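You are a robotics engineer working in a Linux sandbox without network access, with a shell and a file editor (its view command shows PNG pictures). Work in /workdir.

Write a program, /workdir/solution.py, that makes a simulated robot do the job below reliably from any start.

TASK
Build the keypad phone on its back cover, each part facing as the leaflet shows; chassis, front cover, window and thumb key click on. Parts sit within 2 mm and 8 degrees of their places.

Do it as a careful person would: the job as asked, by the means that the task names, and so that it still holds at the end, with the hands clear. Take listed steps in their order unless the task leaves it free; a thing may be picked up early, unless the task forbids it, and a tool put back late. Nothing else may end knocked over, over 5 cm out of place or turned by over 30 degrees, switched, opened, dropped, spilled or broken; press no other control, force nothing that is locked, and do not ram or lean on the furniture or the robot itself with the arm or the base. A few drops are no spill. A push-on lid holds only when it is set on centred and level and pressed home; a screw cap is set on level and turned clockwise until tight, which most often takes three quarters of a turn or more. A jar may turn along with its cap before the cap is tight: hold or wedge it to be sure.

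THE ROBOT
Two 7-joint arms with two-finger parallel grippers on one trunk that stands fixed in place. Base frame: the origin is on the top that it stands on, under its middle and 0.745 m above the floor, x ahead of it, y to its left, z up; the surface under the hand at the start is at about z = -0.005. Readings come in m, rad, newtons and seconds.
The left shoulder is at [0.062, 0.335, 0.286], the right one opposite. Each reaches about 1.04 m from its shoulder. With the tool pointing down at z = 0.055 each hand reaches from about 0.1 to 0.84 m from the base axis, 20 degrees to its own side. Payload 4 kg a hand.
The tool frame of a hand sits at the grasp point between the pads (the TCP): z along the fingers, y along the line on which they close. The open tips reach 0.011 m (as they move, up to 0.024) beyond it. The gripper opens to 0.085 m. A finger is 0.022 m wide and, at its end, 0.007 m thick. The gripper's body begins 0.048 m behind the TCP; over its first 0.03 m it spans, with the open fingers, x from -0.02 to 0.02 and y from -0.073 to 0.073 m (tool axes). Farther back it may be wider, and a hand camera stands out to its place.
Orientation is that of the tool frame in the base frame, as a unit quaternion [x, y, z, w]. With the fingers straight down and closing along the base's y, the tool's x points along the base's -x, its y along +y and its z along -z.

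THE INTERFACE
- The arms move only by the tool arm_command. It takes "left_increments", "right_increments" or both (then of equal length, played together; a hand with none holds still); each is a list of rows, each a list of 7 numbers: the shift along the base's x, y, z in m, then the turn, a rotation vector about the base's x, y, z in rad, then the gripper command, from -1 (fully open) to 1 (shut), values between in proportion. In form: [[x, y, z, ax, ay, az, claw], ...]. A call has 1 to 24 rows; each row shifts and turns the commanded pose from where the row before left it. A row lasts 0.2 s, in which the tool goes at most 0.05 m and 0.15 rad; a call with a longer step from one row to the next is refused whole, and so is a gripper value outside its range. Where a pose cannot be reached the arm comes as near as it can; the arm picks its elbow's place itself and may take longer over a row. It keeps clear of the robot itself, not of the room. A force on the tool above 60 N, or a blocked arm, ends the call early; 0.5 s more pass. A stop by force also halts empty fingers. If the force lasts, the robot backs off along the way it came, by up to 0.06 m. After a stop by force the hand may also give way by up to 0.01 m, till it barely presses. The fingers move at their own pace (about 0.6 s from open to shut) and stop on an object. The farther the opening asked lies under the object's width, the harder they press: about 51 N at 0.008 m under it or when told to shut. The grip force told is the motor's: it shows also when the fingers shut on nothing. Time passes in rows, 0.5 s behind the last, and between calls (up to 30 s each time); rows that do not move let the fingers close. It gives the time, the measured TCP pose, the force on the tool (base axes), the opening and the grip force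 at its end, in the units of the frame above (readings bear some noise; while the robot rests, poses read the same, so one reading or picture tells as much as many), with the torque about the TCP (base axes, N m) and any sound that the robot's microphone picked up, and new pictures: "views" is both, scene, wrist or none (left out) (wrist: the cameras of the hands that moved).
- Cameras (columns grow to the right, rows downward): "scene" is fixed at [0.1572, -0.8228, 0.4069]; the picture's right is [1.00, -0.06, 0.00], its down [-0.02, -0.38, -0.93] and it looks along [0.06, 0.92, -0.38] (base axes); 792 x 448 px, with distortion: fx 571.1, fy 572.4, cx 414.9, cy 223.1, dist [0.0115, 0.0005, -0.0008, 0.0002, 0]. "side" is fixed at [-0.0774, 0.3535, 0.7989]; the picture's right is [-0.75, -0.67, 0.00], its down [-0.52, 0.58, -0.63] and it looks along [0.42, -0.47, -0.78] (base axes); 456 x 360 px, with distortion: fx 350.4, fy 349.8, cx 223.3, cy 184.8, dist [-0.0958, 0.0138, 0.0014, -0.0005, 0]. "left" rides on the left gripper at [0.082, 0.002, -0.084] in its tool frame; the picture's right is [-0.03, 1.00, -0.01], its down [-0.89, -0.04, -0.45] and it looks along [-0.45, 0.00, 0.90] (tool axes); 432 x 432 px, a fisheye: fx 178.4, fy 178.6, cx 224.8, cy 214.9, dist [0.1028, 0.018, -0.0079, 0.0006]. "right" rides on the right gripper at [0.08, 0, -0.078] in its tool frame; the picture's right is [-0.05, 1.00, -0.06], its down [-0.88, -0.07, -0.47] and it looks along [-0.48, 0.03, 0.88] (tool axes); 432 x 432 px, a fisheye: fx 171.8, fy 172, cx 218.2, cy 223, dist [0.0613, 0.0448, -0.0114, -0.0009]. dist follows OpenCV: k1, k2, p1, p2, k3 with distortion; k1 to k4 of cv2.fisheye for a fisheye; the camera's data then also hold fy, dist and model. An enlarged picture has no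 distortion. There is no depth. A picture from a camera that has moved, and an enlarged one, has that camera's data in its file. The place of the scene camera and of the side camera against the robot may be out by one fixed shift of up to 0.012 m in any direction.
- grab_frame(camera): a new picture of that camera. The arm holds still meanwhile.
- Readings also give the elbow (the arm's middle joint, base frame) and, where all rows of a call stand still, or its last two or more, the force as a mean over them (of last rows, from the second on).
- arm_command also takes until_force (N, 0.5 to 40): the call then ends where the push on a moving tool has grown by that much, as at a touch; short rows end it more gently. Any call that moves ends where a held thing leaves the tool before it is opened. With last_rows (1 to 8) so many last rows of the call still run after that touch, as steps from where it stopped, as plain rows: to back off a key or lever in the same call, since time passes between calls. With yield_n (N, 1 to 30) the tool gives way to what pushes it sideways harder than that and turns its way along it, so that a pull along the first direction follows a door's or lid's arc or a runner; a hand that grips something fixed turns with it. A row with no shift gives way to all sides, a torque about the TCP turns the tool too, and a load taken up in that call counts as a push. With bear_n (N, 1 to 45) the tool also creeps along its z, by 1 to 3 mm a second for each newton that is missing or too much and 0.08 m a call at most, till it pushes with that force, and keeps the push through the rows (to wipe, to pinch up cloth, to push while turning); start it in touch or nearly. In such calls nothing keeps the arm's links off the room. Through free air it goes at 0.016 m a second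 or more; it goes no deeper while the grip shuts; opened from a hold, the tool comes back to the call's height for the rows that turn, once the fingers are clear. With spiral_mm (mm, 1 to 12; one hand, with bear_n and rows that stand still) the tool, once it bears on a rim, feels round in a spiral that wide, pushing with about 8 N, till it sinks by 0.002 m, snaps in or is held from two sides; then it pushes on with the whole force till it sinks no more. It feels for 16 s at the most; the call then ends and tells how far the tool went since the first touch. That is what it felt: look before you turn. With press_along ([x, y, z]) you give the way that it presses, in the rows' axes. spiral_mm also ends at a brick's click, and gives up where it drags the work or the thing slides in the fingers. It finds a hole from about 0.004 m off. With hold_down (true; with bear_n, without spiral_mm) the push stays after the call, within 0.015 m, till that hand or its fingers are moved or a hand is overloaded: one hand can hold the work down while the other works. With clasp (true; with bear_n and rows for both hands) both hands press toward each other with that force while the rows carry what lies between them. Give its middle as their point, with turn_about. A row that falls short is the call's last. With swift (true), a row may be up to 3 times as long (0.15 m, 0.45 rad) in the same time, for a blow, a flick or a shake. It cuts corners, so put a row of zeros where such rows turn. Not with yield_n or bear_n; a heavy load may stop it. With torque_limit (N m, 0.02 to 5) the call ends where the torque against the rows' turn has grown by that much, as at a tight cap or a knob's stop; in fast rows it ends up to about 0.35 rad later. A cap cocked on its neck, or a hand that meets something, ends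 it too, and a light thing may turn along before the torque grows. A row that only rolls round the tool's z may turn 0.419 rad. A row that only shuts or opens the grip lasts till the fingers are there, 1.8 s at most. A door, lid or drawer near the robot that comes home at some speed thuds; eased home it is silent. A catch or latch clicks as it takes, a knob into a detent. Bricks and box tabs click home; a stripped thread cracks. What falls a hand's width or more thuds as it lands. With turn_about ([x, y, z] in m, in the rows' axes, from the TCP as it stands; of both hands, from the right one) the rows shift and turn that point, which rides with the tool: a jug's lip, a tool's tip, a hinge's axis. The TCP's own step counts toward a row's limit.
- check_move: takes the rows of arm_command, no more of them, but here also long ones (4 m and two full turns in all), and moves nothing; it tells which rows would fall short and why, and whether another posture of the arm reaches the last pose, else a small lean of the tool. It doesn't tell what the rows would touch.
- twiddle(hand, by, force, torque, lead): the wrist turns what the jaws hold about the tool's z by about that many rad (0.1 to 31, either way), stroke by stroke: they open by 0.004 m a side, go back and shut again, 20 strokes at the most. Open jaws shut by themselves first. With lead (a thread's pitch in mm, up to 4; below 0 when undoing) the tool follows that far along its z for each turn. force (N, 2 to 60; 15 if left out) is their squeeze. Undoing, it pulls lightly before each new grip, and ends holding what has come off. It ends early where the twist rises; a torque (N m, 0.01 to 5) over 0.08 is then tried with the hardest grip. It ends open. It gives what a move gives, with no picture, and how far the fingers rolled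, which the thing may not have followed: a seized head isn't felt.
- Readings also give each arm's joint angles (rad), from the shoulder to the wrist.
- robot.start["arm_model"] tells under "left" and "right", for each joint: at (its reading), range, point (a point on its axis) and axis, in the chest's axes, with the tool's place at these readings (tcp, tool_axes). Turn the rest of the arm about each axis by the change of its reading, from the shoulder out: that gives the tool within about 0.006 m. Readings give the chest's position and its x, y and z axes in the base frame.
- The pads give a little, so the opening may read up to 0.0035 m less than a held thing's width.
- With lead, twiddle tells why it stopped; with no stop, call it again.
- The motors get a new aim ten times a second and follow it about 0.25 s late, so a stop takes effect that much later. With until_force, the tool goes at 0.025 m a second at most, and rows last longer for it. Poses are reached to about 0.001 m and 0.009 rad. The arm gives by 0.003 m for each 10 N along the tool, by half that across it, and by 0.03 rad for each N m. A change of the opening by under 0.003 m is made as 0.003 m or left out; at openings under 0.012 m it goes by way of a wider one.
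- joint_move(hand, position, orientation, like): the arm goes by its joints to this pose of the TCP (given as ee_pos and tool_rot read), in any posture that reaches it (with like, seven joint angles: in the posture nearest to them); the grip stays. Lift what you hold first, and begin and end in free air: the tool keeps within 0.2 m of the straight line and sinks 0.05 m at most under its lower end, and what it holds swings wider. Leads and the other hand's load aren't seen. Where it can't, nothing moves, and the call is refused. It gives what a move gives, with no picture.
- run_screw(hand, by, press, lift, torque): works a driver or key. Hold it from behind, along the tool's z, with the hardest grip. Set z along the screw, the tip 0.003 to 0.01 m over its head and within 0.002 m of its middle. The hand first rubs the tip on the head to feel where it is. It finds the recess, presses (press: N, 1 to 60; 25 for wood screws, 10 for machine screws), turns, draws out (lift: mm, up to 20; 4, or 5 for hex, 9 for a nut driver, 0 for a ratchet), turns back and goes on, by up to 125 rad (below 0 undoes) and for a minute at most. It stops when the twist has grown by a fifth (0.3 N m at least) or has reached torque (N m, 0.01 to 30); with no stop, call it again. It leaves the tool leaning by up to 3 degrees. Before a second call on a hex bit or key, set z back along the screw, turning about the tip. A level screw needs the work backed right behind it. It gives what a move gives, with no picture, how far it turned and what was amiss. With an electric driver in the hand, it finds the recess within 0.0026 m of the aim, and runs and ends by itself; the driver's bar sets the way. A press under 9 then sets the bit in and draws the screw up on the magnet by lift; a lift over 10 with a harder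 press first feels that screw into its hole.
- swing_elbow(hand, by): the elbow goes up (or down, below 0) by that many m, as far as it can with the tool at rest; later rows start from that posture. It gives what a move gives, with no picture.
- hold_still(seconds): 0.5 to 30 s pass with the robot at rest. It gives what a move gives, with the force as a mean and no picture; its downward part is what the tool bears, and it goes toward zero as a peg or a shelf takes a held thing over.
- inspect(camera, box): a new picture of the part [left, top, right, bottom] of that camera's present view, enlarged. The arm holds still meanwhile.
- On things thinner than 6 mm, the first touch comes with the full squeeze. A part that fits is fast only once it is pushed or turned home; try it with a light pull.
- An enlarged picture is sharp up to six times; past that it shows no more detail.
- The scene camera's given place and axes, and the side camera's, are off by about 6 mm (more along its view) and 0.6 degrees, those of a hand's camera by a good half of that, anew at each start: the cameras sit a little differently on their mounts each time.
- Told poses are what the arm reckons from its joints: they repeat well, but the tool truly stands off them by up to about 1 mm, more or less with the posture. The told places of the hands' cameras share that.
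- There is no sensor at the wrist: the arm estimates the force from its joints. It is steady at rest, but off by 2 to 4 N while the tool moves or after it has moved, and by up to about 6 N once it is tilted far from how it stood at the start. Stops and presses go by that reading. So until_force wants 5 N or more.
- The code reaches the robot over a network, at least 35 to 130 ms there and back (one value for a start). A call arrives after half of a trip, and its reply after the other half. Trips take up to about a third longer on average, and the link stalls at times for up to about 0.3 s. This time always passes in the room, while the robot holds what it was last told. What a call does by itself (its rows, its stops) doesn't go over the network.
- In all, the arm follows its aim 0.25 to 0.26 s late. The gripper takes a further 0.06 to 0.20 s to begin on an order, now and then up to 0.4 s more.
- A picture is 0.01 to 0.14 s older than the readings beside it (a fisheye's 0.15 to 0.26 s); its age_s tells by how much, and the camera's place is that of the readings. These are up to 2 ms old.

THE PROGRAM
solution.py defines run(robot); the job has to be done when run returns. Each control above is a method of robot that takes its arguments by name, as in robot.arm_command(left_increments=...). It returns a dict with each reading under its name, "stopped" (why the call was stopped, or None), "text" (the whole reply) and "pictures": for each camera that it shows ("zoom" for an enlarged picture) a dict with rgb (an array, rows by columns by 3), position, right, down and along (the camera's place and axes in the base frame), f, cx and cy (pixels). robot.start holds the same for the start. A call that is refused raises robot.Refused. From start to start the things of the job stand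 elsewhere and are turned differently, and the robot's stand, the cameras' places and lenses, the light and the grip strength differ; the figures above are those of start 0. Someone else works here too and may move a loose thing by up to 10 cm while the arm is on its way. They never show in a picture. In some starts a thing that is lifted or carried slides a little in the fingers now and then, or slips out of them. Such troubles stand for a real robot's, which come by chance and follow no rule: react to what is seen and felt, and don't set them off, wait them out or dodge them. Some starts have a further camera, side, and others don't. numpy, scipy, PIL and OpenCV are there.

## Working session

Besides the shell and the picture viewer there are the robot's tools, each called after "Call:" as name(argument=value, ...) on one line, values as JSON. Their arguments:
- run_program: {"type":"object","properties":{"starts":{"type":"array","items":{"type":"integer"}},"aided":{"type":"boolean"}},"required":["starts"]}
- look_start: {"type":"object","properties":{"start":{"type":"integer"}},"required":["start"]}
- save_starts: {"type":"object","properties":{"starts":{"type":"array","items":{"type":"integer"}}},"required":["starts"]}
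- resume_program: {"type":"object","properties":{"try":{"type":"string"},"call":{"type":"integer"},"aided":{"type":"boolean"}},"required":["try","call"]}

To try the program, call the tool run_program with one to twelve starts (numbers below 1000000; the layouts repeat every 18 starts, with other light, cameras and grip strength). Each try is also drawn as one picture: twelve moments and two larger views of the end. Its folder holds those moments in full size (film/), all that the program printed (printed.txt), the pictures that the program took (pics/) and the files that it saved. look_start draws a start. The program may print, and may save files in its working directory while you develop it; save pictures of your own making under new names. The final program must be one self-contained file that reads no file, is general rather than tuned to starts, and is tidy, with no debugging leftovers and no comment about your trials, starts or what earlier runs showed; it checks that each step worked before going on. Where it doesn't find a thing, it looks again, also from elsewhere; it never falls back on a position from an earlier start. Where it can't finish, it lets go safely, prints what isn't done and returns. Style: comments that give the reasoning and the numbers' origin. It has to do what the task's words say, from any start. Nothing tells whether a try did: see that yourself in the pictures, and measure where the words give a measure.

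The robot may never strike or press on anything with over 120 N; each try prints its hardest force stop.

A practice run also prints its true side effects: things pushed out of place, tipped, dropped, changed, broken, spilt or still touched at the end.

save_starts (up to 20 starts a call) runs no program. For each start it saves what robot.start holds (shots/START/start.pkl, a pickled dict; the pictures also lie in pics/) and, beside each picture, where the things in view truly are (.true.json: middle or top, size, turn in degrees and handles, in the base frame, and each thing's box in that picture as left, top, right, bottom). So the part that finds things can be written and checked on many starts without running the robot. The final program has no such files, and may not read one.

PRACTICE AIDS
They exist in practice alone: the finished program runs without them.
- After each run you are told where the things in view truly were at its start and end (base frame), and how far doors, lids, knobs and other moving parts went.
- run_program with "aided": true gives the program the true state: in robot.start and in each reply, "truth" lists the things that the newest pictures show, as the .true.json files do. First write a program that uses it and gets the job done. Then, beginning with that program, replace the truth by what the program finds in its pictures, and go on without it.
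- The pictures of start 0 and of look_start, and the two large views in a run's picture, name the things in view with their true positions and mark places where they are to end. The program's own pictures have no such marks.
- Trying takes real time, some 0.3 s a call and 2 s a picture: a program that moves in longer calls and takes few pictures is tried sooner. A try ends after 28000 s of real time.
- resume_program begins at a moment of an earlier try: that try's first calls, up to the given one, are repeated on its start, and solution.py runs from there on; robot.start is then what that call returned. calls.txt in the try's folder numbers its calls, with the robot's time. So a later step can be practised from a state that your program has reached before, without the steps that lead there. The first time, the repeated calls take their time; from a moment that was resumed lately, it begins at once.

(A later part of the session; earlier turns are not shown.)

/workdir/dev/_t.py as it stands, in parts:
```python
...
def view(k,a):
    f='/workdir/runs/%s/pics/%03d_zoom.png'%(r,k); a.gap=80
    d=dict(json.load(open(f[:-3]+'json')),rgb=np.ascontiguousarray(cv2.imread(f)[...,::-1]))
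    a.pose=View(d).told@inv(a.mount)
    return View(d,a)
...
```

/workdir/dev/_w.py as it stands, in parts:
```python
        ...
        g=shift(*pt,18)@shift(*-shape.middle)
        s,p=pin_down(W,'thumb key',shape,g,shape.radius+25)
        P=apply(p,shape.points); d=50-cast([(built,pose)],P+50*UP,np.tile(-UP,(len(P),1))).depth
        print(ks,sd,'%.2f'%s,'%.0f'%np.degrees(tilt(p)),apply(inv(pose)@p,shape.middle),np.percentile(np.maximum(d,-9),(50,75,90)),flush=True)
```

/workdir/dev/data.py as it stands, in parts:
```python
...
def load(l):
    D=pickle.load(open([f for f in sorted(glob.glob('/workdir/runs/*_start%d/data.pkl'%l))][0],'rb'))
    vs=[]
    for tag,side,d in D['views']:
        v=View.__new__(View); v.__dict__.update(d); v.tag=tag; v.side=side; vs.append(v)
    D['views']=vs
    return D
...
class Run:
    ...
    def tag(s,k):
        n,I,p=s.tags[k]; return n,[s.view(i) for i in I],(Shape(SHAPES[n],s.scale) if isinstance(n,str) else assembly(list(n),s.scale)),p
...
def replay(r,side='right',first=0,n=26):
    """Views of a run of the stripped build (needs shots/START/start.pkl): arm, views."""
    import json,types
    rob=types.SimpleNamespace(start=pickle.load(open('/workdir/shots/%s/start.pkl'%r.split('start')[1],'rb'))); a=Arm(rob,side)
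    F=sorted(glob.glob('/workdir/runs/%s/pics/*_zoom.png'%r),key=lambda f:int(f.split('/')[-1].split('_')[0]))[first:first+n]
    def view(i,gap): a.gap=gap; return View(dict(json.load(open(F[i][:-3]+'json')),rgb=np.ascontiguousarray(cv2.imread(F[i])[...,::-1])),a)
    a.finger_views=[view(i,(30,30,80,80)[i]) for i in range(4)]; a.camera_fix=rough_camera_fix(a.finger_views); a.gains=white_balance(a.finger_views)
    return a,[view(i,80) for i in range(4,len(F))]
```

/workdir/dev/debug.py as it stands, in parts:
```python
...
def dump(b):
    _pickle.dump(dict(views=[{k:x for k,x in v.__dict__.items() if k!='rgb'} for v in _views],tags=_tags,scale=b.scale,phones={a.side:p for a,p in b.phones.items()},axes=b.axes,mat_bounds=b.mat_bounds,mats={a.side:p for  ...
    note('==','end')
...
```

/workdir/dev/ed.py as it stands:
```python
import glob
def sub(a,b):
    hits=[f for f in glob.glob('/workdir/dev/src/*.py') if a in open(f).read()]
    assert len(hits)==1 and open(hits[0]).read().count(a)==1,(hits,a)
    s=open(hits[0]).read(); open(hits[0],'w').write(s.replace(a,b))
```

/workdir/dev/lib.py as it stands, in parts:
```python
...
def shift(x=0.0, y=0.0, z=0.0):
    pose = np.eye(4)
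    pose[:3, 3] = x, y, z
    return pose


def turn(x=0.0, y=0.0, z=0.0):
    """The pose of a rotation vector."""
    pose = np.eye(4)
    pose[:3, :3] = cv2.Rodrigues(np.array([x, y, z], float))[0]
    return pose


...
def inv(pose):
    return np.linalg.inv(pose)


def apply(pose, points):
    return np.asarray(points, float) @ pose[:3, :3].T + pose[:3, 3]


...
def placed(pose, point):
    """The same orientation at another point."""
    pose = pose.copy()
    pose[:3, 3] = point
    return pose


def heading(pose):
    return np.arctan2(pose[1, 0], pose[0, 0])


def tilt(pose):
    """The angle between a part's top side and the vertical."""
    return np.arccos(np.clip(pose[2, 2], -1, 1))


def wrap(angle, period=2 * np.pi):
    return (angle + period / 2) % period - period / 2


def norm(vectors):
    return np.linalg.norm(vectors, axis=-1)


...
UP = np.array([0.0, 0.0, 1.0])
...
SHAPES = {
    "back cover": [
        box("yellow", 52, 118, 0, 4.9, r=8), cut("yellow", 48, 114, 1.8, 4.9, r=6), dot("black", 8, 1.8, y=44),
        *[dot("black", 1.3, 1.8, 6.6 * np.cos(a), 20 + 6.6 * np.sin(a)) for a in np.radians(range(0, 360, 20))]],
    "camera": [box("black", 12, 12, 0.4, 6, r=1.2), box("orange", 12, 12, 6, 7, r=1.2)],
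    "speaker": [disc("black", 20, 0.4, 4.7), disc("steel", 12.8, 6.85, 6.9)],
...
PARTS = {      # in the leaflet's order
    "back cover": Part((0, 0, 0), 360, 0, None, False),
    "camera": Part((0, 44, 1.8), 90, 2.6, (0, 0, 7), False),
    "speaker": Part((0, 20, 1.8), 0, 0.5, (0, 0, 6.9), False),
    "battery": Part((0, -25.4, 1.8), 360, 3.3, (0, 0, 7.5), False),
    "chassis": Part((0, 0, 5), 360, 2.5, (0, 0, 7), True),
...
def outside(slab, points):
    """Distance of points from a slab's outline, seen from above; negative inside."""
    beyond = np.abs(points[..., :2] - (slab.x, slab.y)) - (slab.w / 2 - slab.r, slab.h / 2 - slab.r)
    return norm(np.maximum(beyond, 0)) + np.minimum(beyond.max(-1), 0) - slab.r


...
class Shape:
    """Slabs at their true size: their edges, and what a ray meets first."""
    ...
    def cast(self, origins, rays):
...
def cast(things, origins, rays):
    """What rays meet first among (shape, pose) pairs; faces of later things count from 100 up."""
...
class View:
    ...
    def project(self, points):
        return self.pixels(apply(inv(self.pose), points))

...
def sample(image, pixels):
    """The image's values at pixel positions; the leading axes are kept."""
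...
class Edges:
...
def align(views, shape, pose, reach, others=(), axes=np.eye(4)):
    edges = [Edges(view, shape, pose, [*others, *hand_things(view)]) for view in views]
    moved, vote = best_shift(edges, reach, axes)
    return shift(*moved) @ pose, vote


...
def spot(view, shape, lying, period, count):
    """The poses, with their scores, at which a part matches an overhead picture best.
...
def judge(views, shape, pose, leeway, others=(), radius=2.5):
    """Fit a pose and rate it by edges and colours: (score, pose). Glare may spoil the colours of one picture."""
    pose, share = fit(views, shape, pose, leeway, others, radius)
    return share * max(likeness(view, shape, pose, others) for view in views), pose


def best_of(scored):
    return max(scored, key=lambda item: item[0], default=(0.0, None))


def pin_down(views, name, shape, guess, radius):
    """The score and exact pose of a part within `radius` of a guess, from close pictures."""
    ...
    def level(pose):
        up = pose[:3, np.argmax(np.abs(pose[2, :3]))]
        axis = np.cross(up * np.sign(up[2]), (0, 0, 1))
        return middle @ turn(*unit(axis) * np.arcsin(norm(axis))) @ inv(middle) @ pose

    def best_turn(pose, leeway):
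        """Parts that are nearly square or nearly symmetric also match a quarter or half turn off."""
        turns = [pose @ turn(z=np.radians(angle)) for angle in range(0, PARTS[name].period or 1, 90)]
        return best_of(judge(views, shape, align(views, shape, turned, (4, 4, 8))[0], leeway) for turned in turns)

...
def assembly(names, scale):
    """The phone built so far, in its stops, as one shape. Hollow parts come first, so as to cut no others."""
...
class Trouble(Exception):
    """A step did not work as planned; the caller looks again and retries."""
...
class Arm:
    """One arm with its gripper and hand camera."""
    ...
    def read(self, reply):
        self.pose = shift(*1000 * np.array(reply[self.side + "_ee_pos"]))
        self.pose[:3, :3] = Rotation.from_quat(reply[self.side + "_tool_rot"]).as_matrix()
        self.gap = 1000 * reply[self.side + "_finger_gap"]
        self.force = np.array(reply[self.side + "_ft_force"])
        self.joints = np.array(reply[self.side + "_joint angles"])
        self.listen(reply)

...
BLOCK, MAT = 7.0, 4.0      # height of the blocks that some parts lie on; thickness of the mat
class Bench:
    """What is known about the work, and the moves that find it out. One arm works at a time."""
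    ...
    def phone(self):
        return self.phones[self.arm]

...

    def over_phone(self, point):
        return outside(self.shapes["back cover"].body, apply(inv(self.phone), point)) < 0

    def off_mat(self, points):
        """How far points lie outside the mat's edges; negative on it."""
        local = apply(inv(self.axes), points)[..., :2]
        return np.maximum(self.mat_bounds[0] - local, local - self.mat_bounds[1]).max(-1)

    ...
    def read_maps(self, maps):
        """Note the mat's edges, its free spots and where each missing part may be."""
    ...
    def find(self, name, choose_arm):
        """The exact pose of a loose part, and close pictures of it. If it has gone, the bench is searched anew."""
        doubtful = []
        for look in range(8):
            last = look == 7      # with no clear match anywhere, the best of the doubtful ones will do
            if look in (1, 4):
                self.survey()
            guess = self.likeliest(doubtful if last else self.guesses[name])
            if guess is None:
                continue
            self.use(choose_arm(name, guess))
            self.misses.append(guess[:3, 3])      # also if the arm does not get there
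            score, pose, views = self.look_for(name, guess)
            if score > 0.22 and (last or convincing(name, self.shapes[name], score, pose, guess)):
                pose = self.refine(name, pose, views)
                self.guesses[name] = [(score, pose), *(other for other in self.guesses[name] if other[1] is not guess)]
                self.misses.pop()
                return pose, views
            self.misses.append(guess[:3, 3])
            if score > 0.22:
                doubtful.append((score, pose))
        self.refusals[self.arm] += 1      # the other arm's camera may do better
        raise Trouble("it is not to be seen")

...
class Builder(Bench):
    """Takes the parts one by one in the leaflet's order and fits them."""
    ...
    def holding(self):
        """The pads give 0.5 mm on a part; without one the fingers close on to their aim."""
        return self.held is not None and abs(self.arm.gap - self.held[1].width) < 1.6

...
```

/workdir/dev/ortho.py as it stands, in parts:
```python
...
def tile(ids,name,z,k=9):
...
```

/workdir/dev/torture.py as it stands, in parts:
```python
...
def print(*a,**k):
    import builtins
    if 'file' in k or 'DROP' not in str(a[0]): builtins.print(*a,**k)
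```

View /tmp/m.png

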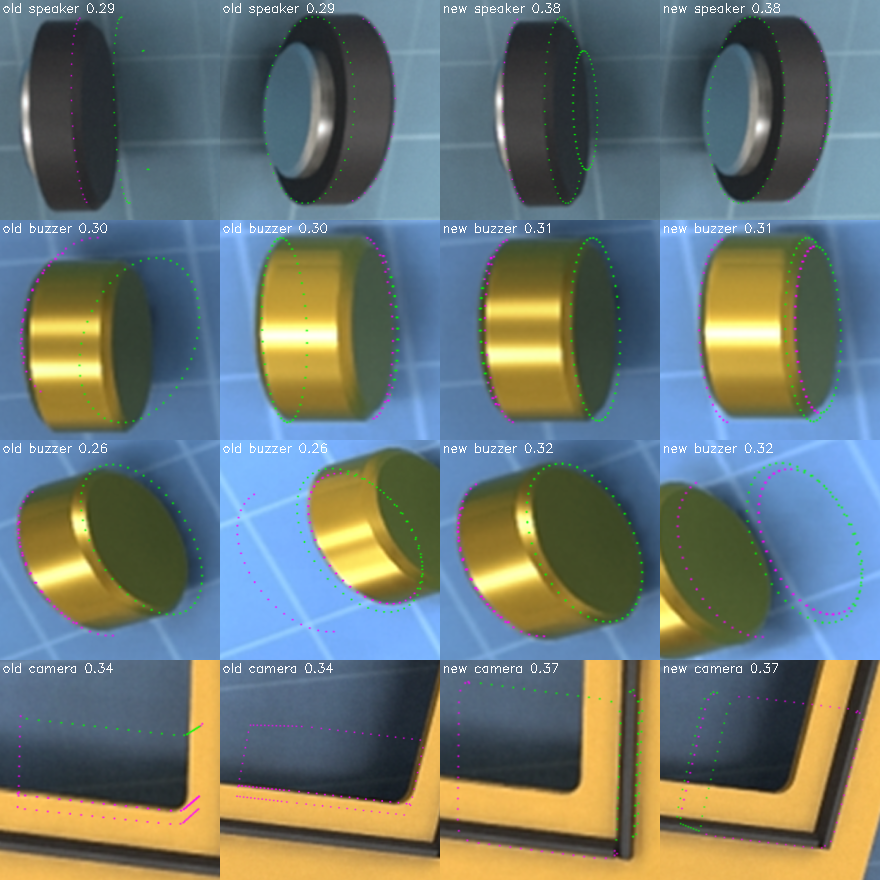

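```bash
cd /workdir; cat > dev/_e.py <<'EOF'
from ed import sub
sub('''def pin_down(views, name, shape, guess, radius):
    """The score and exact pose of a part within `radius` of a guess, from close pictures."""
    leeway = [2, 2, 2, 0.1, 0.1, 0.08]
    point, guesses''','''def pin_down(views, name, shape, guess, radius, sunk):
    """The score and exact pose of a part within `radius` of a guess, from close pictures.

    sunk(shape, pose) tells how deep it would lie in something solid. Two pictures of unrelated edges can pass for
    a small part at some depth, but a true match is right to about 2 mm.
    """
    def rate(pose, lean=0.1):
        score, pose = judge(views, shape, pose, [2, 2, 2, lean, lean, 0.08])
        return score * (0.3 if shape.small and sunk(shape, pose) > 2.3 else 1), pose

    def nearby(guess):
        pose, _ = align(views, shape, guess, (6, 6, 14))
        if shape.small and sunk(shape, pose) > 2.3:
            pose, _ = align(views, shape, shift(z=sunk(shape, guess) + 1) @ guess, (8, 8, 2))
        return pose

    point, guesses''')
sub('''    fits = [judge(views, shape, align(views, shape, guess, (6, 6, 14))[0], leeway) for guess in guesses]
''','''    fits = [rate(nearby(guess)) for guess in guesses]
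''')
sub('''(0.75 if item[1][2, 2] < -0.5 else 1), default=(0.0, None))
    if pose is None:
        return score, pose
''','''(0.75 if item[1][2, 2] < -0.5 else 1))
''')
sub('''    def best_turn(pose, leeway):''','''    def best_turn(pose, lean):''')
sub('''best_of(judge(views, shape, align(views, shape, turned, (4, 4, 8))[0], leeway) for turned in turns)''','''best_of(rate(align(views, shape, turned, (4, 4, 8))[0], lean) for turned in turns)''')
sub('''best_turn(level(pose), [2, 2, 2, 0.003, 0.003, 0.08])''','''best_turn(level(pose), 0.003)''')
sub('''*(judge(views, shape, slope, leeway) for slope, _ in slopes[:4])])''','''*(rate(slope) for slope, _ in slopes[:4])])''')
sub('''best_turn(pose, leeway)])''','''best_turn(pose, 0.1)])''')
sub('''pin_down(views, name, shape, guess, shape.radius + 25)''','''pin_down(views, name, shape, guess, shape.radius + 25, self.sunk)''')
sub('''    # ---- moving
''','''    def sunk(self, shape, pose):
        """How deep a part would lie in the mat or the phone; negative above them. The seats' lips get 1.5 mm grace."""
        points = apply(pose, shape.points)
        in_ground = self.phone[2, 3] - MAT * (self.off_mat(points) > -8) - points[:, 2]
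        in_phone = 50 - cast([(self.built, self.phone)], points + 50 * UP, np.tile(-UP, (len(points), 1))).depth
        return np.percentile(np.maximum(in_ground, in_phone - 1.5), 90)

    # ---- moving
''')
EOF
dev/py dev/_e.py; cat dev/src/*.py > dev/lib.py
cat >> dev/data.py <<'EOF'
def sunk_for(name,phone,scale,axes=None,bounds=None):
    b=Bench.__new__(Bench); b.arm=0; b.phones={0:phone}; b.axes=np.eye(4) if axes is None else axes; b.mat_bounds=np.array([(-900,-900),(900,900)]) if bounds is None else bounds
    b.built=assembly(list(PARTS)[:list(PARTS).index(name)],scale); return b.sunk
EOF
cat > dev/_v.py <<'EOF'
from data import *
import importlib.util,os
sp=importlib.util.spec_from_file_location('old','/workdir/dev/final_056.py'); old=importlib.util.module_from_spec(sp); sp.loader.exec_module(old)
cnt=Counter(); out=[]
for f in sorted(glob.glob('/workdir/runs/0[2-5]*/meta.pkl'))[::-1][int(sys.argv[1])::2]:
    r=f.split('/')[-2]; R=Run(r)
    if not R.files or r<'024' or not R.phones: continue
    ph=list(R.phones.values())[0]
    for k,(n,I,p) in enumerate(R.tags):
        if isinstance(n,str) and n in('camera','speaker','earpiece','buzzer','thumb key') and p is not None and len(I)==2 and R.tags[k-1][1]!=I:
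            loc=apply(inv(ph),p[:3,3]); over=abs(loc[0])<40 and abs(loc[1])<72
            kind='over' if over else 'side' if abs(p[2,2])<0.5 else 'under' if p[2,2]<0 else 'flat'
            if cnt[n,r,kind]>=2 or kind=='flat' and (cnt[n,kind]>=(6 if n=='thumb key' else 2) or cnt[n,r,kind]): continue
            try: n,V,sh,p=R.tag(k)
            except Exception as e: continue
            s0,p0=old.pin_down(V,n,sh,p,sh.radius+25)
            if s0<0.25: continue
            cnt[n,r,kind]+=1; cnt[n,kind]+=1; S=sunk_for(n,ph,R.scale,R.axes,R.mat_bounds)
            s1,p1=pin_down(V,n,sh,p,sh.radius+25,S); d=norm(apply(p1,sh.middle)-apply(p0,sh.middle))
            print(r,k,n,kind,'%.2f -> %.2f'%(s0,s1),'moved %.1f'%d,'tilt %.0f %.0f'%(np.degrees(tilt(p0)),np.degrees(tilt(p1))),'sunk %.1f %.1f'%(S(sh,p0),S(sh,p1)),flush=True)
            out.append((r,k,s0,p0,s1,p1,d)); pickle.dump(out,open('/tmp/reg%s.pkl'%sys.argv[1],'wb'))
EOF
(timeout 560 dev/py dev/_v.py 0 > /tmp/r0.txt 2>&1 &  timeout 560 dev/py dev/_v.py 1 > /tmp/r1.txt 2>&1; wait); cat /tmp/r0.txt /tmp/r1.txt | sed 's/_start/ /' | sort -k4,5
```

```text
052 1038 39 buzzer flat 0.65 -> 0.65 moved 0.0 tilt 0 0 sunk 0.1 0.1
052 1039 36 buzzer flat 0.58 -> 0.58 moved 0.0 tilt 0 0 sunk 0.2 0.2
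052 58 36 buzzer flat 0.63 -> 0.63 moved 0.0 tilt 0 0 sunk -0.4 -0.4
052 61 36 buzzer flat 0.60 -> 0.60 moved 0.0 tilt 0 0 sunk -6.9 -6.9
036 102 106 buzzer over 0.27 -> 0.07 moved 17.3 tilt 75 0 sunk 10.9 -2.4
036 110 70 buzzer over 0.61 -> 0.61 moved 0.0 tilt 0 0 sunk 0.2 0.2
036 110 71 buzzer over 0.62 -> 0.62 moved 0.0 tilt 0 0 sunk 0.2 0.2
036 102 55 buzzer side 0.30 -> 0.31 moved 2.6 tilt 119 90 sunk 2.6 -0.2
036 102 56 buzzer side 0.26 -> 0.38 moved 5.4 tilt 90 87 sunk -4.3 -0.2
052 1038 0 camera flat 0.66 -> 0.66 moved 0.0 tilt 0 0 sunk -7.4 -7.4
052 1039 0 camera flat 0.64 -> 0.64 moved 0.0 tilt 0 0 sunk -8.3 -8.3
052 58 0 camera flat 0.71 -> 0.71 moved 0.0 tilt 0 0 sunk -7.8 -7.8
052 61 0 camera flat 0.66 -> 0.66 moved 0.0 tilt 0 0 sunk -7.0 -7.0
034 102 69 camera over 0.66 -> 0.63 moved 0.0 tilt 90 90 sunk -2.1 -2.1
034 102 70 camera over 0.61 -> 0.62 moved 0.0 tilt 90 90 sunk -1.8 -1.8
034 102 14 camera side 0.36 -> 0.22 moved 18.3 tilt 87 87 sunk 13.4 -3.5
034 102 15 camera side 0.35 -> 0.26 moved 15.9 tilt 113 112 sunk 9.3 -5.2
035 102 5 camera side 0.78 -> 0.79 moved 0.1 tilt 90 90 sunk -0.7 -0.7
035 102 6 camera side 0.73 -> 0.77 moved 0.1 tilt 90 90 sunk -0.6 -0.7
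036 106 11 camera side 0.70 -> 0.67 moved 0.0 tilt 90 90 sunk 0.3 0.3
036 106 12 camera side 0.77 -> 0.81 moved 0.0 tilt 90 90 sunk -0.2 -0.2
036 110 3 camera side 0.34 -> 0.37 moved 5.7 tilt 85 178 sunk 0.5 -5.8
036 110 5 camera side 0.32 -> 0.26 moved 0.0 tilt 62 62 sunk 1.7 1.7
034 102 12 camera under 0.31 -> 0.31 moved 0.0 tilt 180 180 sunk -0.3 -0.3
034 102 29 camera under 0.38 -> 0.38 moved 0.0 tilt 172 172 sunk -3.5 -3.5
036 110 4 camera under 0.35 -> 0.27 moved 9.0 tilt 71 177 sunk 1.6 -5.4
036 115 7 camera under 0.56 -> 0.56 moved 0.0 tilt 180 180 sunk 0.2 0.2
036 115 8 camera under 0.66 -> 0.66 moved 0.0 tilt 180 180 sunk -0.1 -0.1
052 1038 32 earpiece flat 0.73 -> 0.73 moved 0.0 tilt 0 0 sunk -0.1 -0.1
052 1039 29 earpiece flat 0.67 -> 0.67 moved 0.0 tilt 0 0 sunk -0.1 -0.1
052 58 29 earpiece flat 0.59 -> 0.59 moved 0.0 tilt 0 0 sunk -0.3 -0.3
052 61 29 earpiece flat 0.63 -> 0.63 moved 0.0 tilt 0 0 sunk -6.9 -6.9
029 48 41 earpiece over 0.56 -> 0.56 moved 0.0 tilt 12 12 sunk 0.6 0.6
034 159 34 earpiece over 0.59 -> 0.59 moved 0.0 tilt 0 0 sunk 0.6 0.6
029 45 29 earpiece side 0.61 -> 0.70 moved 0.0 tilt 90 90 sunk 0.7 0.7
029 45 30 earpiece side 0.48 -> 0.58 moved 0.6 tilt 90 84 sunk 0.3 0.7
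036 104 60 earpiece side 0.72 -> 0.73 moved 0.1 tilt 90 90 sunk 0.3 0.3
036 104 61 earpiece side 0.62 -> 0.57 moved 0.2 tilt 90 90 sunk 0.2 0.4
036 117 37 earpiece side 0.76 -> 0.83 moved 0.0 tilt 90 90 sunk 0.4 0.4
036 117 38 earpiece side 0.56 -> 0.59 moved 0.5 tilt 90 85 sunk 0.4 0.7
036 104 56 earpiece under 0.76 -> 0.76 moved 0.0 tilt 180 180 sunk 0.7 0.7
036 117 44 earpiece under 0.65 -> 0.65 moved 0.0 tilt 180 180 sunk 0.7 0.7
052 1038 10 speaker flat 0.78 -> 0.78 moved 0.0 tilt 0 0 sunk -0.4 -0.4
052 1039 7 speaker flat 0.87 -> 0.87 moved 0.0 tilt 0 0 sunk -0.7 -0.7
052 58 7 speaker flat 0.88 -> 0.88 moved 0.0 tilt 0 0 sunk -0.9 -0.9
052 61 7 speaker flat 0.86 -> 0.86 moved 0.0 tilt 0 0 sunk -0.7 -0.7
036 104 15 speaker over 0.85 -> 0.85 moved 0.0 tilt 0 0 sunk -0.7 -0.7
036 104 18 speaker over 0.87 -> 0.87 moved 0.0 tilt 0 0 sunk -0.1 -0.1
036 110 19 speaker over 0.58 -> 0.58 moved 0.0 tilt 15 15 sunk -3.2 -3.2
036 110 20 speaker over 0.67 -> 0.67 moved 0.0 tilt 15 15 sunk -3.0 -3.0
036 117 10 speaker over 0.83 -> 0.83 moved 0.0 tilt 0 0 sunk -0.9 -0.9
036 117 11 speaker over 0.87 -> 0.87 moved 0.0 tilt 0 0 sunk -0.6 -0.6
036 115 38 speaker side 0.29 -> 0.38 moved 5.7 tilt 94 90 sunk 3.1 -1.6
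036 115 39 speaker side 0.34 -> 0.33 moved 0.1 tilt 90 90 sunk -5.0 -5.1
024 20 80 thumb key side 0.32 -> 0.25 moved 8.6 tilt 108 31 sunk 9.0 0.1
024 20 81 thumb key side 0.36 -> 0.17 moved 4.5 tilt 56 107 sunk 4.5 0.6
024 20 86 thumb key over 0.35 -> 0.38 moved 11.3 tilt 42 43 sunk 6.0 -5.1
024 20 87 thumb key over 0.31 -> 0.34 moved 28.2 tilt 21 97 sunk 4.3 -9.1
024 35 84 thumb key side 0.28 -> 0.21 moved 7.9 tilt 108 32 sunk 8.8 0.9
028 32 102 thumb key over 0.26 -> 0.28 moved 20.2 tilt 0 0 sunk 20.0 2.3
035 138 83 thumb key flat 0.56 -> 0.56 moved 0.0 tilt 0 0 sunk 0.5 0.5
035 40 80 thumb key flat 0.71 -> 0.71 moved 0.0 tilt 0 0 sunk 0.2 0.2
036 102 155 thumb key flat 0.72 -> 0.72 moved 0.0 tilt 0 0 sunk -0.1 -0.1
036 102 161 thumb key over 0.50 -> 0.50 moved 0.0 tilt 0 0 sunk -2.4 -2.4
036 104 114 thumb key flat 0.57 -> 0.57 moved 0.0 tilt 0 0 sunk 0.6 0.6
036 104 122 thumb key over 0.58 -> 0.58 moved 0.0 tilt 0 0 sunk -2.4 -2.4
036 106 113 thumb key flat 0.70 -> 0.70 moved 0.0 tilt 0 0 sunk 0.3 0.3
036 106 116 thumb key over 0.57 -> 0.57 moved 0.0 tilt 0 0 sunk -1.7 -1.7
036 110 139 thumb key flat 0.63 -> 0.63 moved 0.0 tilt 0 0 sunk 0.5 0.5
036 115 165 thumb key flat 0.55 -> 0.55 moved 0.0 tilt 0 0 sunk 0.5 0.5
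036 117 134 thumb key flat 0.54 -> 0.54 moved 0.0 tilt 0 0 sunk 0.5 0.5
052 1038 83 thumb key flat 0.65 -> 0.65 moved 0.0 tilt 0 0 sunk 0.7 0.7
052 1039 105 thumb key flat 0.59 -> 0.59 moved 0.0 tilt 0 0 sunk 0.2 0.2
052 58 80 thumb key flat 0.65 -> 0.65 moved 0.0 tilt 0 0 sunk -1.0 -1.0
052 61 88 thumb key flat 0.54 -> 0.54 moved 0.0 tilt 0 0 sunk 0.3 0.3
```

```bash
cd /workdir; sed -i "s/s,p=pin_down(W,'thumb key',shape,g,shape.radius+25)/S=sunk_for('thumb key',pose,scale); s,p=pin_down(W,'thumb key',shape,g,shape.radius+25,S)/; s/np.percentile(np.maximum(d,-9),(50,75,90))/'%.1f'%S(shape,p)/" dev/_w.py dev/_t.py; (dev/py dev/_t.py | tail -4 > /tmp/r0.txt & timeout 550 dev/py dev/_w.py; wait); cat /tmp/r0.txt; cat dev/top1.py dev/rank.py | head -60
```

```text
[280.3  13.2   0.5  -0.    0.  -95.9] 0.9668648087176855 [0.22 0.5  0.61 0.7  0.78 0.44 0.84 0.57] [1.02 1.02 0.95]
[280.2  12.9  -0.5   0.    0.1 -95.9] 0.9677264201997428 [0.68 0.42 0.73 0.67 0.78 0.59 0.84 0.56] [1.06 1.02 0.92]
(775, 778) r 0.22 0 [-13.79 -27.3   24.11] -2.4
(775, 778) l 0.26 0 [-10.11 -30.22  19.92] 1.8
(804, 807) r 0.44 73 [ -1.87 -44.68  29.98] -5.0
(804, 807) l 0.38 80 [  5.76 -41.07  30.66] -5.3
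(822, 825) r 0.31 73 [37.18  1.29 10.49] -1.2
(822, 825) l 0.29 73 [34.96 -2.76 15.44] -6.2
(828, 831) r 0.25 84 [  8.91 -43.99  24.47] 0.9
(828, 831) l 0.42 84 [  0.53 -60.59  10.95] -0.1
(834, 837) r 0.23 81 [ 14.12 -47.17  25.33] 0.0
(834, 837) l 0.35 80 [  5.45 -50.11  30.53] -5.4
(840, 843) r 0.65 74 [  1.47 -45.57  30.35] -5.3
(840, 843) l 0.37 80 [ -0.59 -60.54   8.52] 2.3
(846, 850) r 0.25 87 [ -0.24 -59.82   9.5 ] 1.4
(846, 850) l 0.37 81 [ 15.76 -37.39  28.3 ] -3.0
(1009, 1012) r 0.24 47 [ 16.37 -37.32  28.71] -4.6
(1009, 1012) l 0.37 77 [ 16.19 -35.96  28.67] -3.5
(1049, 1052) r 0.16 87 [-0.66 64.   10.35] 0.6
(1049, 1052) l 0.47 75 [ 1.17 63.46  8.18] 2.2
(1056, 1059) r 0.20 83 [ 0.03  1.55 29.45] -2.2
(1056, 1059) l 0.24 28 [-32.12   2.63   6.99] 2.2
(1307, 1310) r 0.16 14 [-4.   19.67 23.54] 1.0
(1307, 1310) l 0.18 0 [32.71  2.76  6.54] 0.7
(679, 682) 0.45 [299.6 101.3   6.7  99.7  17.3  23.6] 100.17993034999868 [0.95, 0.95] [300.4   99.63   6.35]
 telltale 0.00 0.00
(1118, 1121) 0.46 [299.8 100.9   5.8  97.2  26.6  15.9] 100.30303341358993 [0.95, 0.93] [300.59  99.27   5.41]
 telltale 0.00 0.00
from data import *
from multiprocessing import Pool
import types
def one(f):
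    b=pickle.load(open(f,'rb')); B=Bench.__new__(Bench); lib.note=lambda *a:None
    class A: posts=np.array([(62,335),(62,-335),(0,0)])
    B.arm=A; p=b['phone']; B.phones={A:p}; B.scale=b['scale']; B.shapes={n:Shape(s,B.scale) for n,s in SHAPES.items()}; B.seated=['back cover']; B.guesses={}
    B.axes=placed(turn(z=wrap(heading(p)+np.pi/2,np.pi)),p[:3,3]); beside=apply(p,[(x,y,0) for x in(-42,-36,36,42) for y in range(-60,61,6)])
    B.mat_colours={A:np.median([sample(v.rgb,v.project(beside)) for v in b['maps']],axis=(0,1))}; B.mat_bounds=np.array([(-100,-260),(120,260)])
    B.read_maps(b['maps']); out={}
    for n,g in B.guesses.items():
        d=[norm((apply(q,B.shapes[n].middle)-b['truth'][n][0])[:2])<10 for s,q in g]
        out[n]=(max([s for (s,q),x in zip(g,d) if x]+[0]),max([s for (s,q),x in zip(g,d) if not x]+[0]))
    return out
F=[f for f in sorted(glob.glob('/tmp/bench/*.pkl')) if '/c' not in f]; cv2.setNumThreads(1)
with Pool(2) as P: O=P.map(one,F,1)
for n in O[0]:
    r=np.array([o[n] for o in O]); k=np.argsort(r[:,0]/(r[:,1]+.01))[:4]
    print('%-12s'%n,'median %d/%d'%tuple(100*np.median(r,0)),'worst',' '.join('%s:%d/%d'%(F[i][11:-4],*100*r[i]) for i in k))
from data import *
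from multiprocessing import Pool
CF={'col':(.3,lambda c,e:c),'e.2':(.2,lambda c,e:e),'e.4':(.4,lambda c,e:e),'c+e.2':(.2,lambda c,e:c+e),'c+e.4':(.4,lambda c,e:c+e),'c+2e.3':(.3,lambda c,e:c+2*e)}
def one(f):
    b=pickle.load(open(f,'rb')); out={}
    for n in SHAPES:
        sh=Shape(SHAPES[n],1 if n=='back cover' else b['scale']); p,_,tl=b['truth'][n]
        m=b['maps'][int(p[1]<0)]
        for k,(lib.FAINT,lib.MIX) in CF.items():
            c=spot(m,sh,*ways_to_lie(n)[2 if tl>60 else 0],20); d=[norm((apply(q,sh.middle)-p)[:2])<9 for s,q in c]
            r=d.index(True) if any(d) else 20
            out[n,k]=(r,c[r][0]/max(s for (s,q),x in zip(c,d) if not x) if r<20 else 0)
    return out
F=sorted(glob.glob('/tmp/bench/*.pkl')); cv2.setNumThreads(1)
with Pool(2) as P: O=P.map(one,F)
for n in SHAPES:
    print('%-11s'%n,*['%s %s m%.2f/%.2f |'%(k,sorted(o[n,k][0] for o in O)[-3:],np.percentile([o[n,k][1] for o in O],10),np.median([o[n,k][1] for o in O])) for k in CF])
```

```bash
cd /workdir; cat > dev/_e.py <<'EOF'
from ed import sub
sub('''def pin_down(views, name, shape, guess, radius, sunk):
    """The score and exact pose of a part within `radius` of a guess, from close pictures.

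    sunk(shape, pose) tells how deep it would lie in something solid. Two pictures of unrelated edges can pass for
    a small part at some depth, but a true match is right to about 2 mm.
    """
''','''def pin_down(views, name, shape, guess, radius, possible):
    """The score and exact pose of a part within `radius` of a guess, from close pictures.

    Two pictures of unrelated edges can pass for a small part at some depth; possible(name, pose) rules such out.
    """
''')
sub('''(0.3 if shape.small and sunk(shape, pose) > 2.3 else 1), pose''','''(1 if possible(name, pose) else 0.3), pose''')
sub('''        if shape.small and sunk(shape, pose) > 2.3:
            pose, _ = align(views, shape, shift(z=sunk(shape, guess) + 1) @ guess, (8, 8, 2))
        return pose
''','''        # A disc on its rim stands 3 to 8 mm higher than it is guessed.
        return pose if possible(name, pose) else align(views, shape, shift(z=6) @ guess, (8, 8, 4))[0]
''')
sub('''shape.radius + 25, self.sunk)''','''shape.radius + 25, self.possible)''')
sub('''    def sunk(self, shape, pose):
        """How deep a part would lie in the mat or the phone; negative above them. The seats' lips get 1.5 mm grace."""
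        points = apply(pose, shape.points)
''','''    def possible(self, name, pose):
        """Whether a part could lie like that. A true match is right to about 2 mm; the seats' lips get 1.5 more."""
        shape = self.shapes[name]
        if not shape.small:
            return True
        points = apply(pose, shape.points)
''')
sub('''        return np.percentile(np.maximum(in_ground, in_phone - 1.5), 90)
''','''        sunk = np.percentile(np.maximum(in_ground, in_phone - 1.5), 90)
        if name == "thumb key" and abs(pose[2, 2]) < 0.7:      # the keypad's keys and the stops look like its rim
            return -MAT - 1 < sunk < 2.3 and not self.over_phone(pose[:3, 3], 15)
        return sunk < 2.3
''')
sub('''    def over_phone(self, point):
        return outside(self.shapes["back cover"].body, apply(inv(self.phone), point)) < 0''','''    def over_phone(self, point, margin=0):
        return outside(self.shapes["back cover"].body, apply(inv(self.phone), point)) < margin''')
sub('''            if score > 0.22:
                doubtful.append((score, pose))''','''            # Fingers that grope on the phone for something that is not there may pull a cover off.
            if score > 0.22 and not (self.shapes[name].small and self.over_phone(pose[:3, 3], 15)):
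                doubtful.append((score, pose))''')
EOF
dev/py dev/_e.py; cat dev/src/*.py > dev/lib.py
sed -i 's/b.built=assembly(list(PARTS)\[:list(PARTS).index(name)\],scale); return b.sunk/b.built=assembly(list(PARTS)[:list(PARTS).index(name)],scale); b.shapes={n:Shape(s,scale) for n,s in SHAPES.items()}; return b.possible/' dev/data.py
head -15 dev/_t.py > dev/_w2.py; cat >> dev/_w2.py <<'EOF'
Z=sorted(int(f.split('/')[-1].split('_')[0]) for f in glob.glob('/workdir/runs/%s/pics/*_zoom.png'%r))
for k,sd in ((685,'r'),(781,'l'),(1124,'l')):
    i=Z.index(k); a=A[sd]
    B=Bench.__new__(Bench); B.arm=a; p=pose; B.phones={a:p}; B.scale=scale; B.shapes={n:Shape(s,B.scale) for n,s in SHAPES.items()}; B.seated=list(PARTS)[:-1]; B.guesses={}
    B.axes=placed(turn(z=wrap(heading(p)+np.pi/2,np.pi)),p[:3,3]); beside=apply(p,[(x,y,0) for x in(-42,-36,36,42) for y in range(-60,61,6)])
    maps=B.maps([(1,[view(j,a) for j in Z[i:i+9]]),(-1,[view(j,a) for j in Z[i+9:i+18]])])
    B.mat_colours={a:np.median([sample(v.rgb,v.project(beside)) for v in maps],axis=(0,1))}; B.mat_bounds=np.array([(-100,-260),(120,260)])
    for m in maps:
        c=spot(m,shape,turn(x=np.pi/2),180,40); print([(j,round(s,2)) for j,(s,q) in enumerate(c) if norm(q[:2,3]-(300,100))<9],round(c[0][0],2))
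    B.read_maps(maps); print([('%.2f'%s,q[:2,3].round(),int(np.degrees(tilt(q)))) for s,q in B.guesses['thumb key'][:7]])
EOF
dev/py dev/_w2.py | tail -n +3; ls /tmp/bench | wc -l
```

```text
51Traceback (most recent call last):
  File "/workdir/dev/_w2.py", line 24, in <module>
    c=spot(m,shape,turn(x=np.pi/2),180,40); print([(j,round(s,2)) for j,(s,q) in enumerate(c) if norm(q[:2,3]-(300,100))<9],round(c[0][0],2))
             ^^^^^
NameError: name 'shape' is not defined. Did you mean: 'Shape'?
```

```bash
cd /workdir; sed -i "s/^for k,sd in/shape=Shape(SHAPES['thumb key'],scale)\nfor k,sd in/" dev/_w2.py; dev/py dev/_w2.py | tail -n +3
```

```text
[(22, np.float32(0.35))] 0.52
[(2, np.float32(0.41))] 0.53
mat [-102.85 -279.99  119.2   260.73]
  spot thumb key 0.51 [381. 173.] 0.48 [ 343. -196.] 0.38 [385. 231.]
[('0.51', array([381., 173.]), 0), ('0.48', array([ 343., -196.]), 0), ('0.38', array([385., 231.]), 0), ('0.33', array([299., 101.]), 89), ('0.31', array([354., -89.]), 0), ('0.29', array([ 349., -142.]), 0), ('0.12', array([273., -18.]), 0)]
[(5, np.float32(0.4))] 0.51
[(5, np.float32(0.39))] 0.51
mat [-100.97 -278.72  120.85  260.18]
  spot thumb key 0.55 [382. 172.] 0.43 [ 342. -195.] 0.41 [386. 229.]
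[('0.55', array([382., 172.]), 0), ('0.43', array([ 342., -195.]), 0), ('0.41', array([386., 229.]), 0), ('0.27', array([ 349., -142.]), 0), ('0.25', array([354., -89.]), 0), ('0.20', array([300.,  98.]), 0), ('0.12', array([236.,  33.]), 0)]
[(20, np.float32(0.35))] 0.52
[(2, np.float32(0.42))] 0.53
mat [-103.03 -279.61  118.67  260.37]
  spot thumb key 0.52 [381. 172.] 0.48 [ 342. -195.] 0.39 [386. 229.]
[('0.52', array([381., 172.]), 0), ('0.48', array([ 342., -195.]), 0), ('0.39', array([386., 229.]), 0), ('0.33', array([299., 101.]), 89), ('0.32', array([353., -89.]), 0), ('0.28', array([ 348., -142.]), 0), ('0.12', array([273., -18.]), 0)]
```

```bash
cd /workdir; cat > dev/_e.py <<'EOF'
from ed import sub
sub('''count if k == 0 else 3):''','''count if k == 0 else max(3, count // 2)):''')
EOF
dev/py dev/_e.py; cat dev/src/*.py > dev/lib.py; dev/py dev/_w2.py | grep "^\[('"; timeout 550 dev/py dev/top1.py
```

```text
[('0.51', array([381., 173.]), 0), ('0.48', array([ 343., -196.]), 0), ('0.38', array([385., 231.]), 0), ('0.33', array([299., 101.]), 89), ('0.31', array([354., -89.]), 0), ('0.29', array([ 349., -142.]), 0), ('0.12', array([273., -18.]), 0)]
[('0.55', array([382., 172.]), 0), ('0.43', array([ 342., -195.]), 0), ('0.41', array([386., 229.]), 0), ('0.35', array([299., 100.]), 89), ('0.27', array([ 349., -142.]), 0), ('0.25', array([354., -89.]), 0), ('0.12', array([236.,  33.]), 0)]
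[('0.52', array([381., 172.]), 0), ('0.48', array([ 342., -195.]), 0), ('0.39', array([386., 229.]), 0), ('0.33', array([299., 101.]), 89), ('0.32', array([353., -89.]), 0), ('0.28', array([ 348., -142.]), 0), ('0.12', array([273., -18.]), 0)]
```

```bash
cd /workdir; sed -i "s/if '\/c' not in f\]/if '\/c' not in f][::2]/" dev/top1.py; (dev/py dev/top1.py > /tmp/top1.txt 2>&1 &) ; cat > dev/torture3.py <<'EOF'

_B=[None]; _rng=np.random.default_rng(); _drops=Counter()
_init=Builder.__init__
def _i(s,r): _init(s,r); _B[0]=s
Builder.__init__=_i
_follow=Arm.follow
_pick=Builder.pick
def _p(s,name,pose,views):
    _pick(s,name,pose,views)
    if s.held[1].purpose=='turn': _drops[name]=9
Builder.pick=_p
def _f(s,*path,pace=Arm.ROW_MM,rest=0,**o):
    b=_B[0]
    if b and b.held and b.held[0]=='thumb key' and b.holding() and pace==20 and _drops[b.held[0]]<6:
        rows=[]
        for start,goal in zip([s.aim,*path],path):
            row=s.row(start,goal); count=max(1,int(np.ceil(max(1000*norm(row[:3])/pace,norm(row[3:6])/s.ROW_RAD))))
            rows+=[[*(row[:6]/count).tolist(),float(row[6])] for _ in range(count)]
        ax=s.aim[:3,1]*.14; c=rows[0][6]
        rows=[[0,0,.008,*ax.tolist(),c]]*int(_rng.integers(5,9))+[[0,0,0,*ax.tolist(),1-2*(b.held[1].width+4)/85]]*3
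        rep=s.robot.arm_command(**{s.side+'_increments':rows}); s.read(rep)
        s.aim=s.pose; _drops[b.held[0]]+=1
        raise Trouble('DROP %s'%np.round(apply(inv(b.phone),s.pose[:3,3])))
    return _follow(s,*path,pace=pace,rest=rest,**o)
Arm.follow=_f
EOF
sleep 420; cat /tmp/top1.txt
```

```text
(no output)
```

```bash
top -b -n1 | head -14; cat /tmp/top1.txt; ls /tmp/bench | tr '\n' ' '; cat /workdir/dev/py
```

```text
top - 15:07:58 up 18:38,  0 users,  load average: 0.58, 1.58, 1.42
Tasks: 72 total, 1 running, 71 sleep, 0 d-sleep, 0 stopped, 0 zombie
%Cpu(s):  0.0 us,  2.5 sy,  0.0 ni, 97.5 id,  0.0 wa,  0.0 hi,  0.0 si,  0.0 st 
MiB Mem :   3987.2 total,   3261.2 free,    410.9 used,    595.2 buff/cache     
MiB Swap:      0.0 total,      0.0 free,      0.0 used.   3576.4 avail Mem 

  PID USER      PR  NI    VIRT    RES    SHR S  %CPU  %MEM     TIME+ COMMAND
  442 root      20   0   22644  16208   5616 S   5.0   0.4  16:13.39 python3.13
    1 root      10 -10   66276  14300  10048 S   0.0   0.4   4:34.64 process_a+
    2 root      20   0       0      0      0 S   0.0   0.0   0:00.01 kthreadd
    3 root      20   0       0      0      0 S   0.0   0.0   0:00.00 pool_work+
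    4 root       0 -20       0      0      0 I   0.0   0.0   0:00.00 kworker/R+
    5 root       0 -20       0      0      0 I   0.0   0.0   0:00.00 kworker/R+
    6 root       0 -20       0      0      0 I   0.0   0.0   0:00.00 kworker/R+
chassis      median 71/18 worst 12:71/25 32:72/23 4:72/23 29:72/22
front cover  median 46/15 worst 179:46/23 32:54/23 159:47/18 9:45/15
board        median 56/22 worst 29:47/24 34:57/27 12:55/25 9:46/20
battery      median 48/14 worst 26:42/17 19:47/18 34:43/16 42:48/18
window       median 64/30 worst 32:51/30 26:58/31 179:67/35 12:62/32
keypad       median 38/5 worst 9:33/10 24:38/11 128:34/9 42:42/11
screen       median 56/6 worst 21:44/6 12:48/6 36:53/6 128:53/6
speaker      median 64/30 worst 24:53/29 34:54/30 32:57/31 26:56/30
camera       median 70/30 worst 36:62/36 29:60/34 128:68/36 4:69/35
earpiece     median 45/12 worst 9:42/14 45:43/14 159:43/14 34:41/12
buzzer       median 59/37 worst 9:14/40 45:15/31 179:49/39 29:51/38
thumb key    median 54/50 worst 45:15/50 9:16/51 102:50/53 159:57/58
102.pkl 118.pkl 12.pkl 120.pkl 128.pkl 129.pkl 159.pkl 177.pkl 179.pkl 18.pkl 19.pkl 20.pkl 21.pkl 23.pkl 24.pkl 25.pkl 26.pkl 28.pkl 29.pkl 31.pkl 32.pkl 33.pkl 34.pkl 35.pkl 36.pkl 37.pkl 4.pkl 40.pkl 42.pkl 44.pkl 45.pkl 48.pkl 9.pkl c0.pkl c1.pkl c10.pkl c11.pkl c12.pkl c13.pkl c14.pkl c15.pkl c16.pkl c17.pkl c2.pkl c3.pkl c4.pkl c5.pkl c6.pkl c7.pkl c8.pkl c9.pkl #!/bin/bash
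PYTHONPATH=$PYTHONPATH:/workdir/dev exec python3 "$@"
```

```bash
cd /workdir; cat > dev/_v3.py <<'EOF'
from data import *
import importlib.util,os,time
sp=importlib.util.spec_from_file_location('old','/workdir/dev/final_056.py'); old=importlib.util.module_from_spec(sp); sp.loader.exec_module(old)
cv2.setNumThreads(1)
M=old if sys.argv[1]=='old' else lib
for f in sys.argv[2:]:
    b=pickle.load(open('/tmp/bench/%s.pkl'%f,'rb')); B=M.Bench.__new__(M.Bench); lib.note=lambda *a:None
    class A: posts=np.array([(62,335),(62,-335),(0,0)])
    B.arm=A; p=b['phone']; B.phones={A:p}; B.scale=b['scale']; B.shapes={n:M.Shape(s,B.scale) for n,s in M.SHAPES.items()}; B.seated=['back cover']; B.guesses={}
    B.axes=placed(turn(z=wrap(heading(p)+np.pi/2,np.pi)),p[:3,3]); beside=apply(p,[(x,y,0) for x in(-42,-36,36,42) for y in range(-60,61,6)])
    B.mat_colours={A:np.median([sample(v.rgb,v.project(beside)) for v in b['maps']],axis=(0,1))}; B.mat_bounds=np.array([(-100,-260),(120,260)])
    t=time.time(); B.read_maps(b['maps']); print(sys.argv[1],f,'%.0fs'%(time.time()-t))
    for n in ('earpiece','buzzer','thumb key'): print('  ',n,b['truth'][n][0][:2],*['%.2f %s %d'%(s,q[:2,3].round(),np.degrees(tilt(q))) for s,q in B.guesses[n][:3]],sep=' | ')
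EOF
(dev/py dev/_v3.py old 9 102 159 > /tmp/r0.txt & dev/py dev/_v3.py new 9 102 159 > /tmp/r1.txt; wait); cat /tmp/r0.txt /tmp/r1.txt
```

```text
old 9 46s
   | earpiece | [ 409. -210.] | 0.39 [ 409. -210.] 179 | 0.14 [ 417. -191.] 0 | 0.13 [390.   5.] 0
   | buzzer | [ 374. -234.] | 0.48 [ 374. -232.] 0 | 0.41 [ 405. -298.] 0 | 0.26 [ 426. -306.] 0
   | thumb key | [ 406. -301.] | 0.56 [ 404. -298.] 0 | 0.51 [403.  84.] 0 | 0.50 [ 426. -305.] 0
old 102 47s
   | earpiece | [298.   7.] | 0.46 [298.  10.] 179 | 0.11 [349. -27.] 0 | 0.08 [ 346. -101.] 179
   | buzzer | [272.  35.] | 0.61 [272.  34.] 0 | 0.40 [367. -35.] 0 | 0.29 [388. -68.] 0
   | thumb key | [368. -35.] | 0.53 [117. 209.] 0 | 0.52 [387. -69.] 0 | 0.51 [367. -35.] 0
old 159 48s
   | earpiece | [ 310. -123.] | 0.43 [ 310. -124.] 0 | 0.14 [326. 190.] 0 | 0.12 [ 305. -169.] 0
   | buzzer | [313. -69.] | 0.61 [313. -71.] 0 | 0.38 [ 303. -211.] 0 | 0.26 [327. 202.] 0
   | thumb key | [ 304. -210.] | 0.58 [327. 202.] 0 | 0.58 [ 301. -211.] 0 | 0.42 [ 306. -180.] 0
new 9 49s
   | earpiece | [ 409. -210.] | 0.43 [ 408. -211.] 89 | 0.14 [ 417. -191.] 0 | 0.13 [390.   5.] 0
   | buzzer | [ 374. -234.] | 0.41 [ 405. -298.] 0 | 0.26 [ 426. -306.] 0 | 0.24 [402.  84.] 0
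   | thumb key | [ 406. -301.] | 0.51 [403.  84.] 0 | 0.50 [ 426. -305.] 0 | 0.26 [ 418. -191.] 0
new 102 49s
   | earpiece | [298.   7.] | 0.46 [298.  10.] 179 | 0.11 [347. -32.] 89 | 0.08 [ 346. -101.] 179
   | buzzer | [272.  35.] | 0.61 [272.  34.] 0 | 0.40 [367. -35.] 0 | 0.29 [388. -68.] 0
   | thumb key | [368. -35.] | 0.53 [117. 209.] 0 | 0.52 [387. -69.] 0 | 0.51 [367. -35.] 0
new 159 50s
   | earpiece | [ 310. -123.] | 0.43 [ 310. -124.] 0 | 0.14 [326. 190.] 0 | 0.12 [ 305. -169.] 0
   | buzzer | [313. -69.] | 0.61 [313. -71.] 0 | 0.38 [ 303. -211.] 0 | 0.26 [327. 202.] 0
   | thumb key | [ 304. -210.] | 0.58 [327. 202.] 0 | 0.58 [ 301. -211.] 0 | 0.42 [ 306. -180.] 0
```

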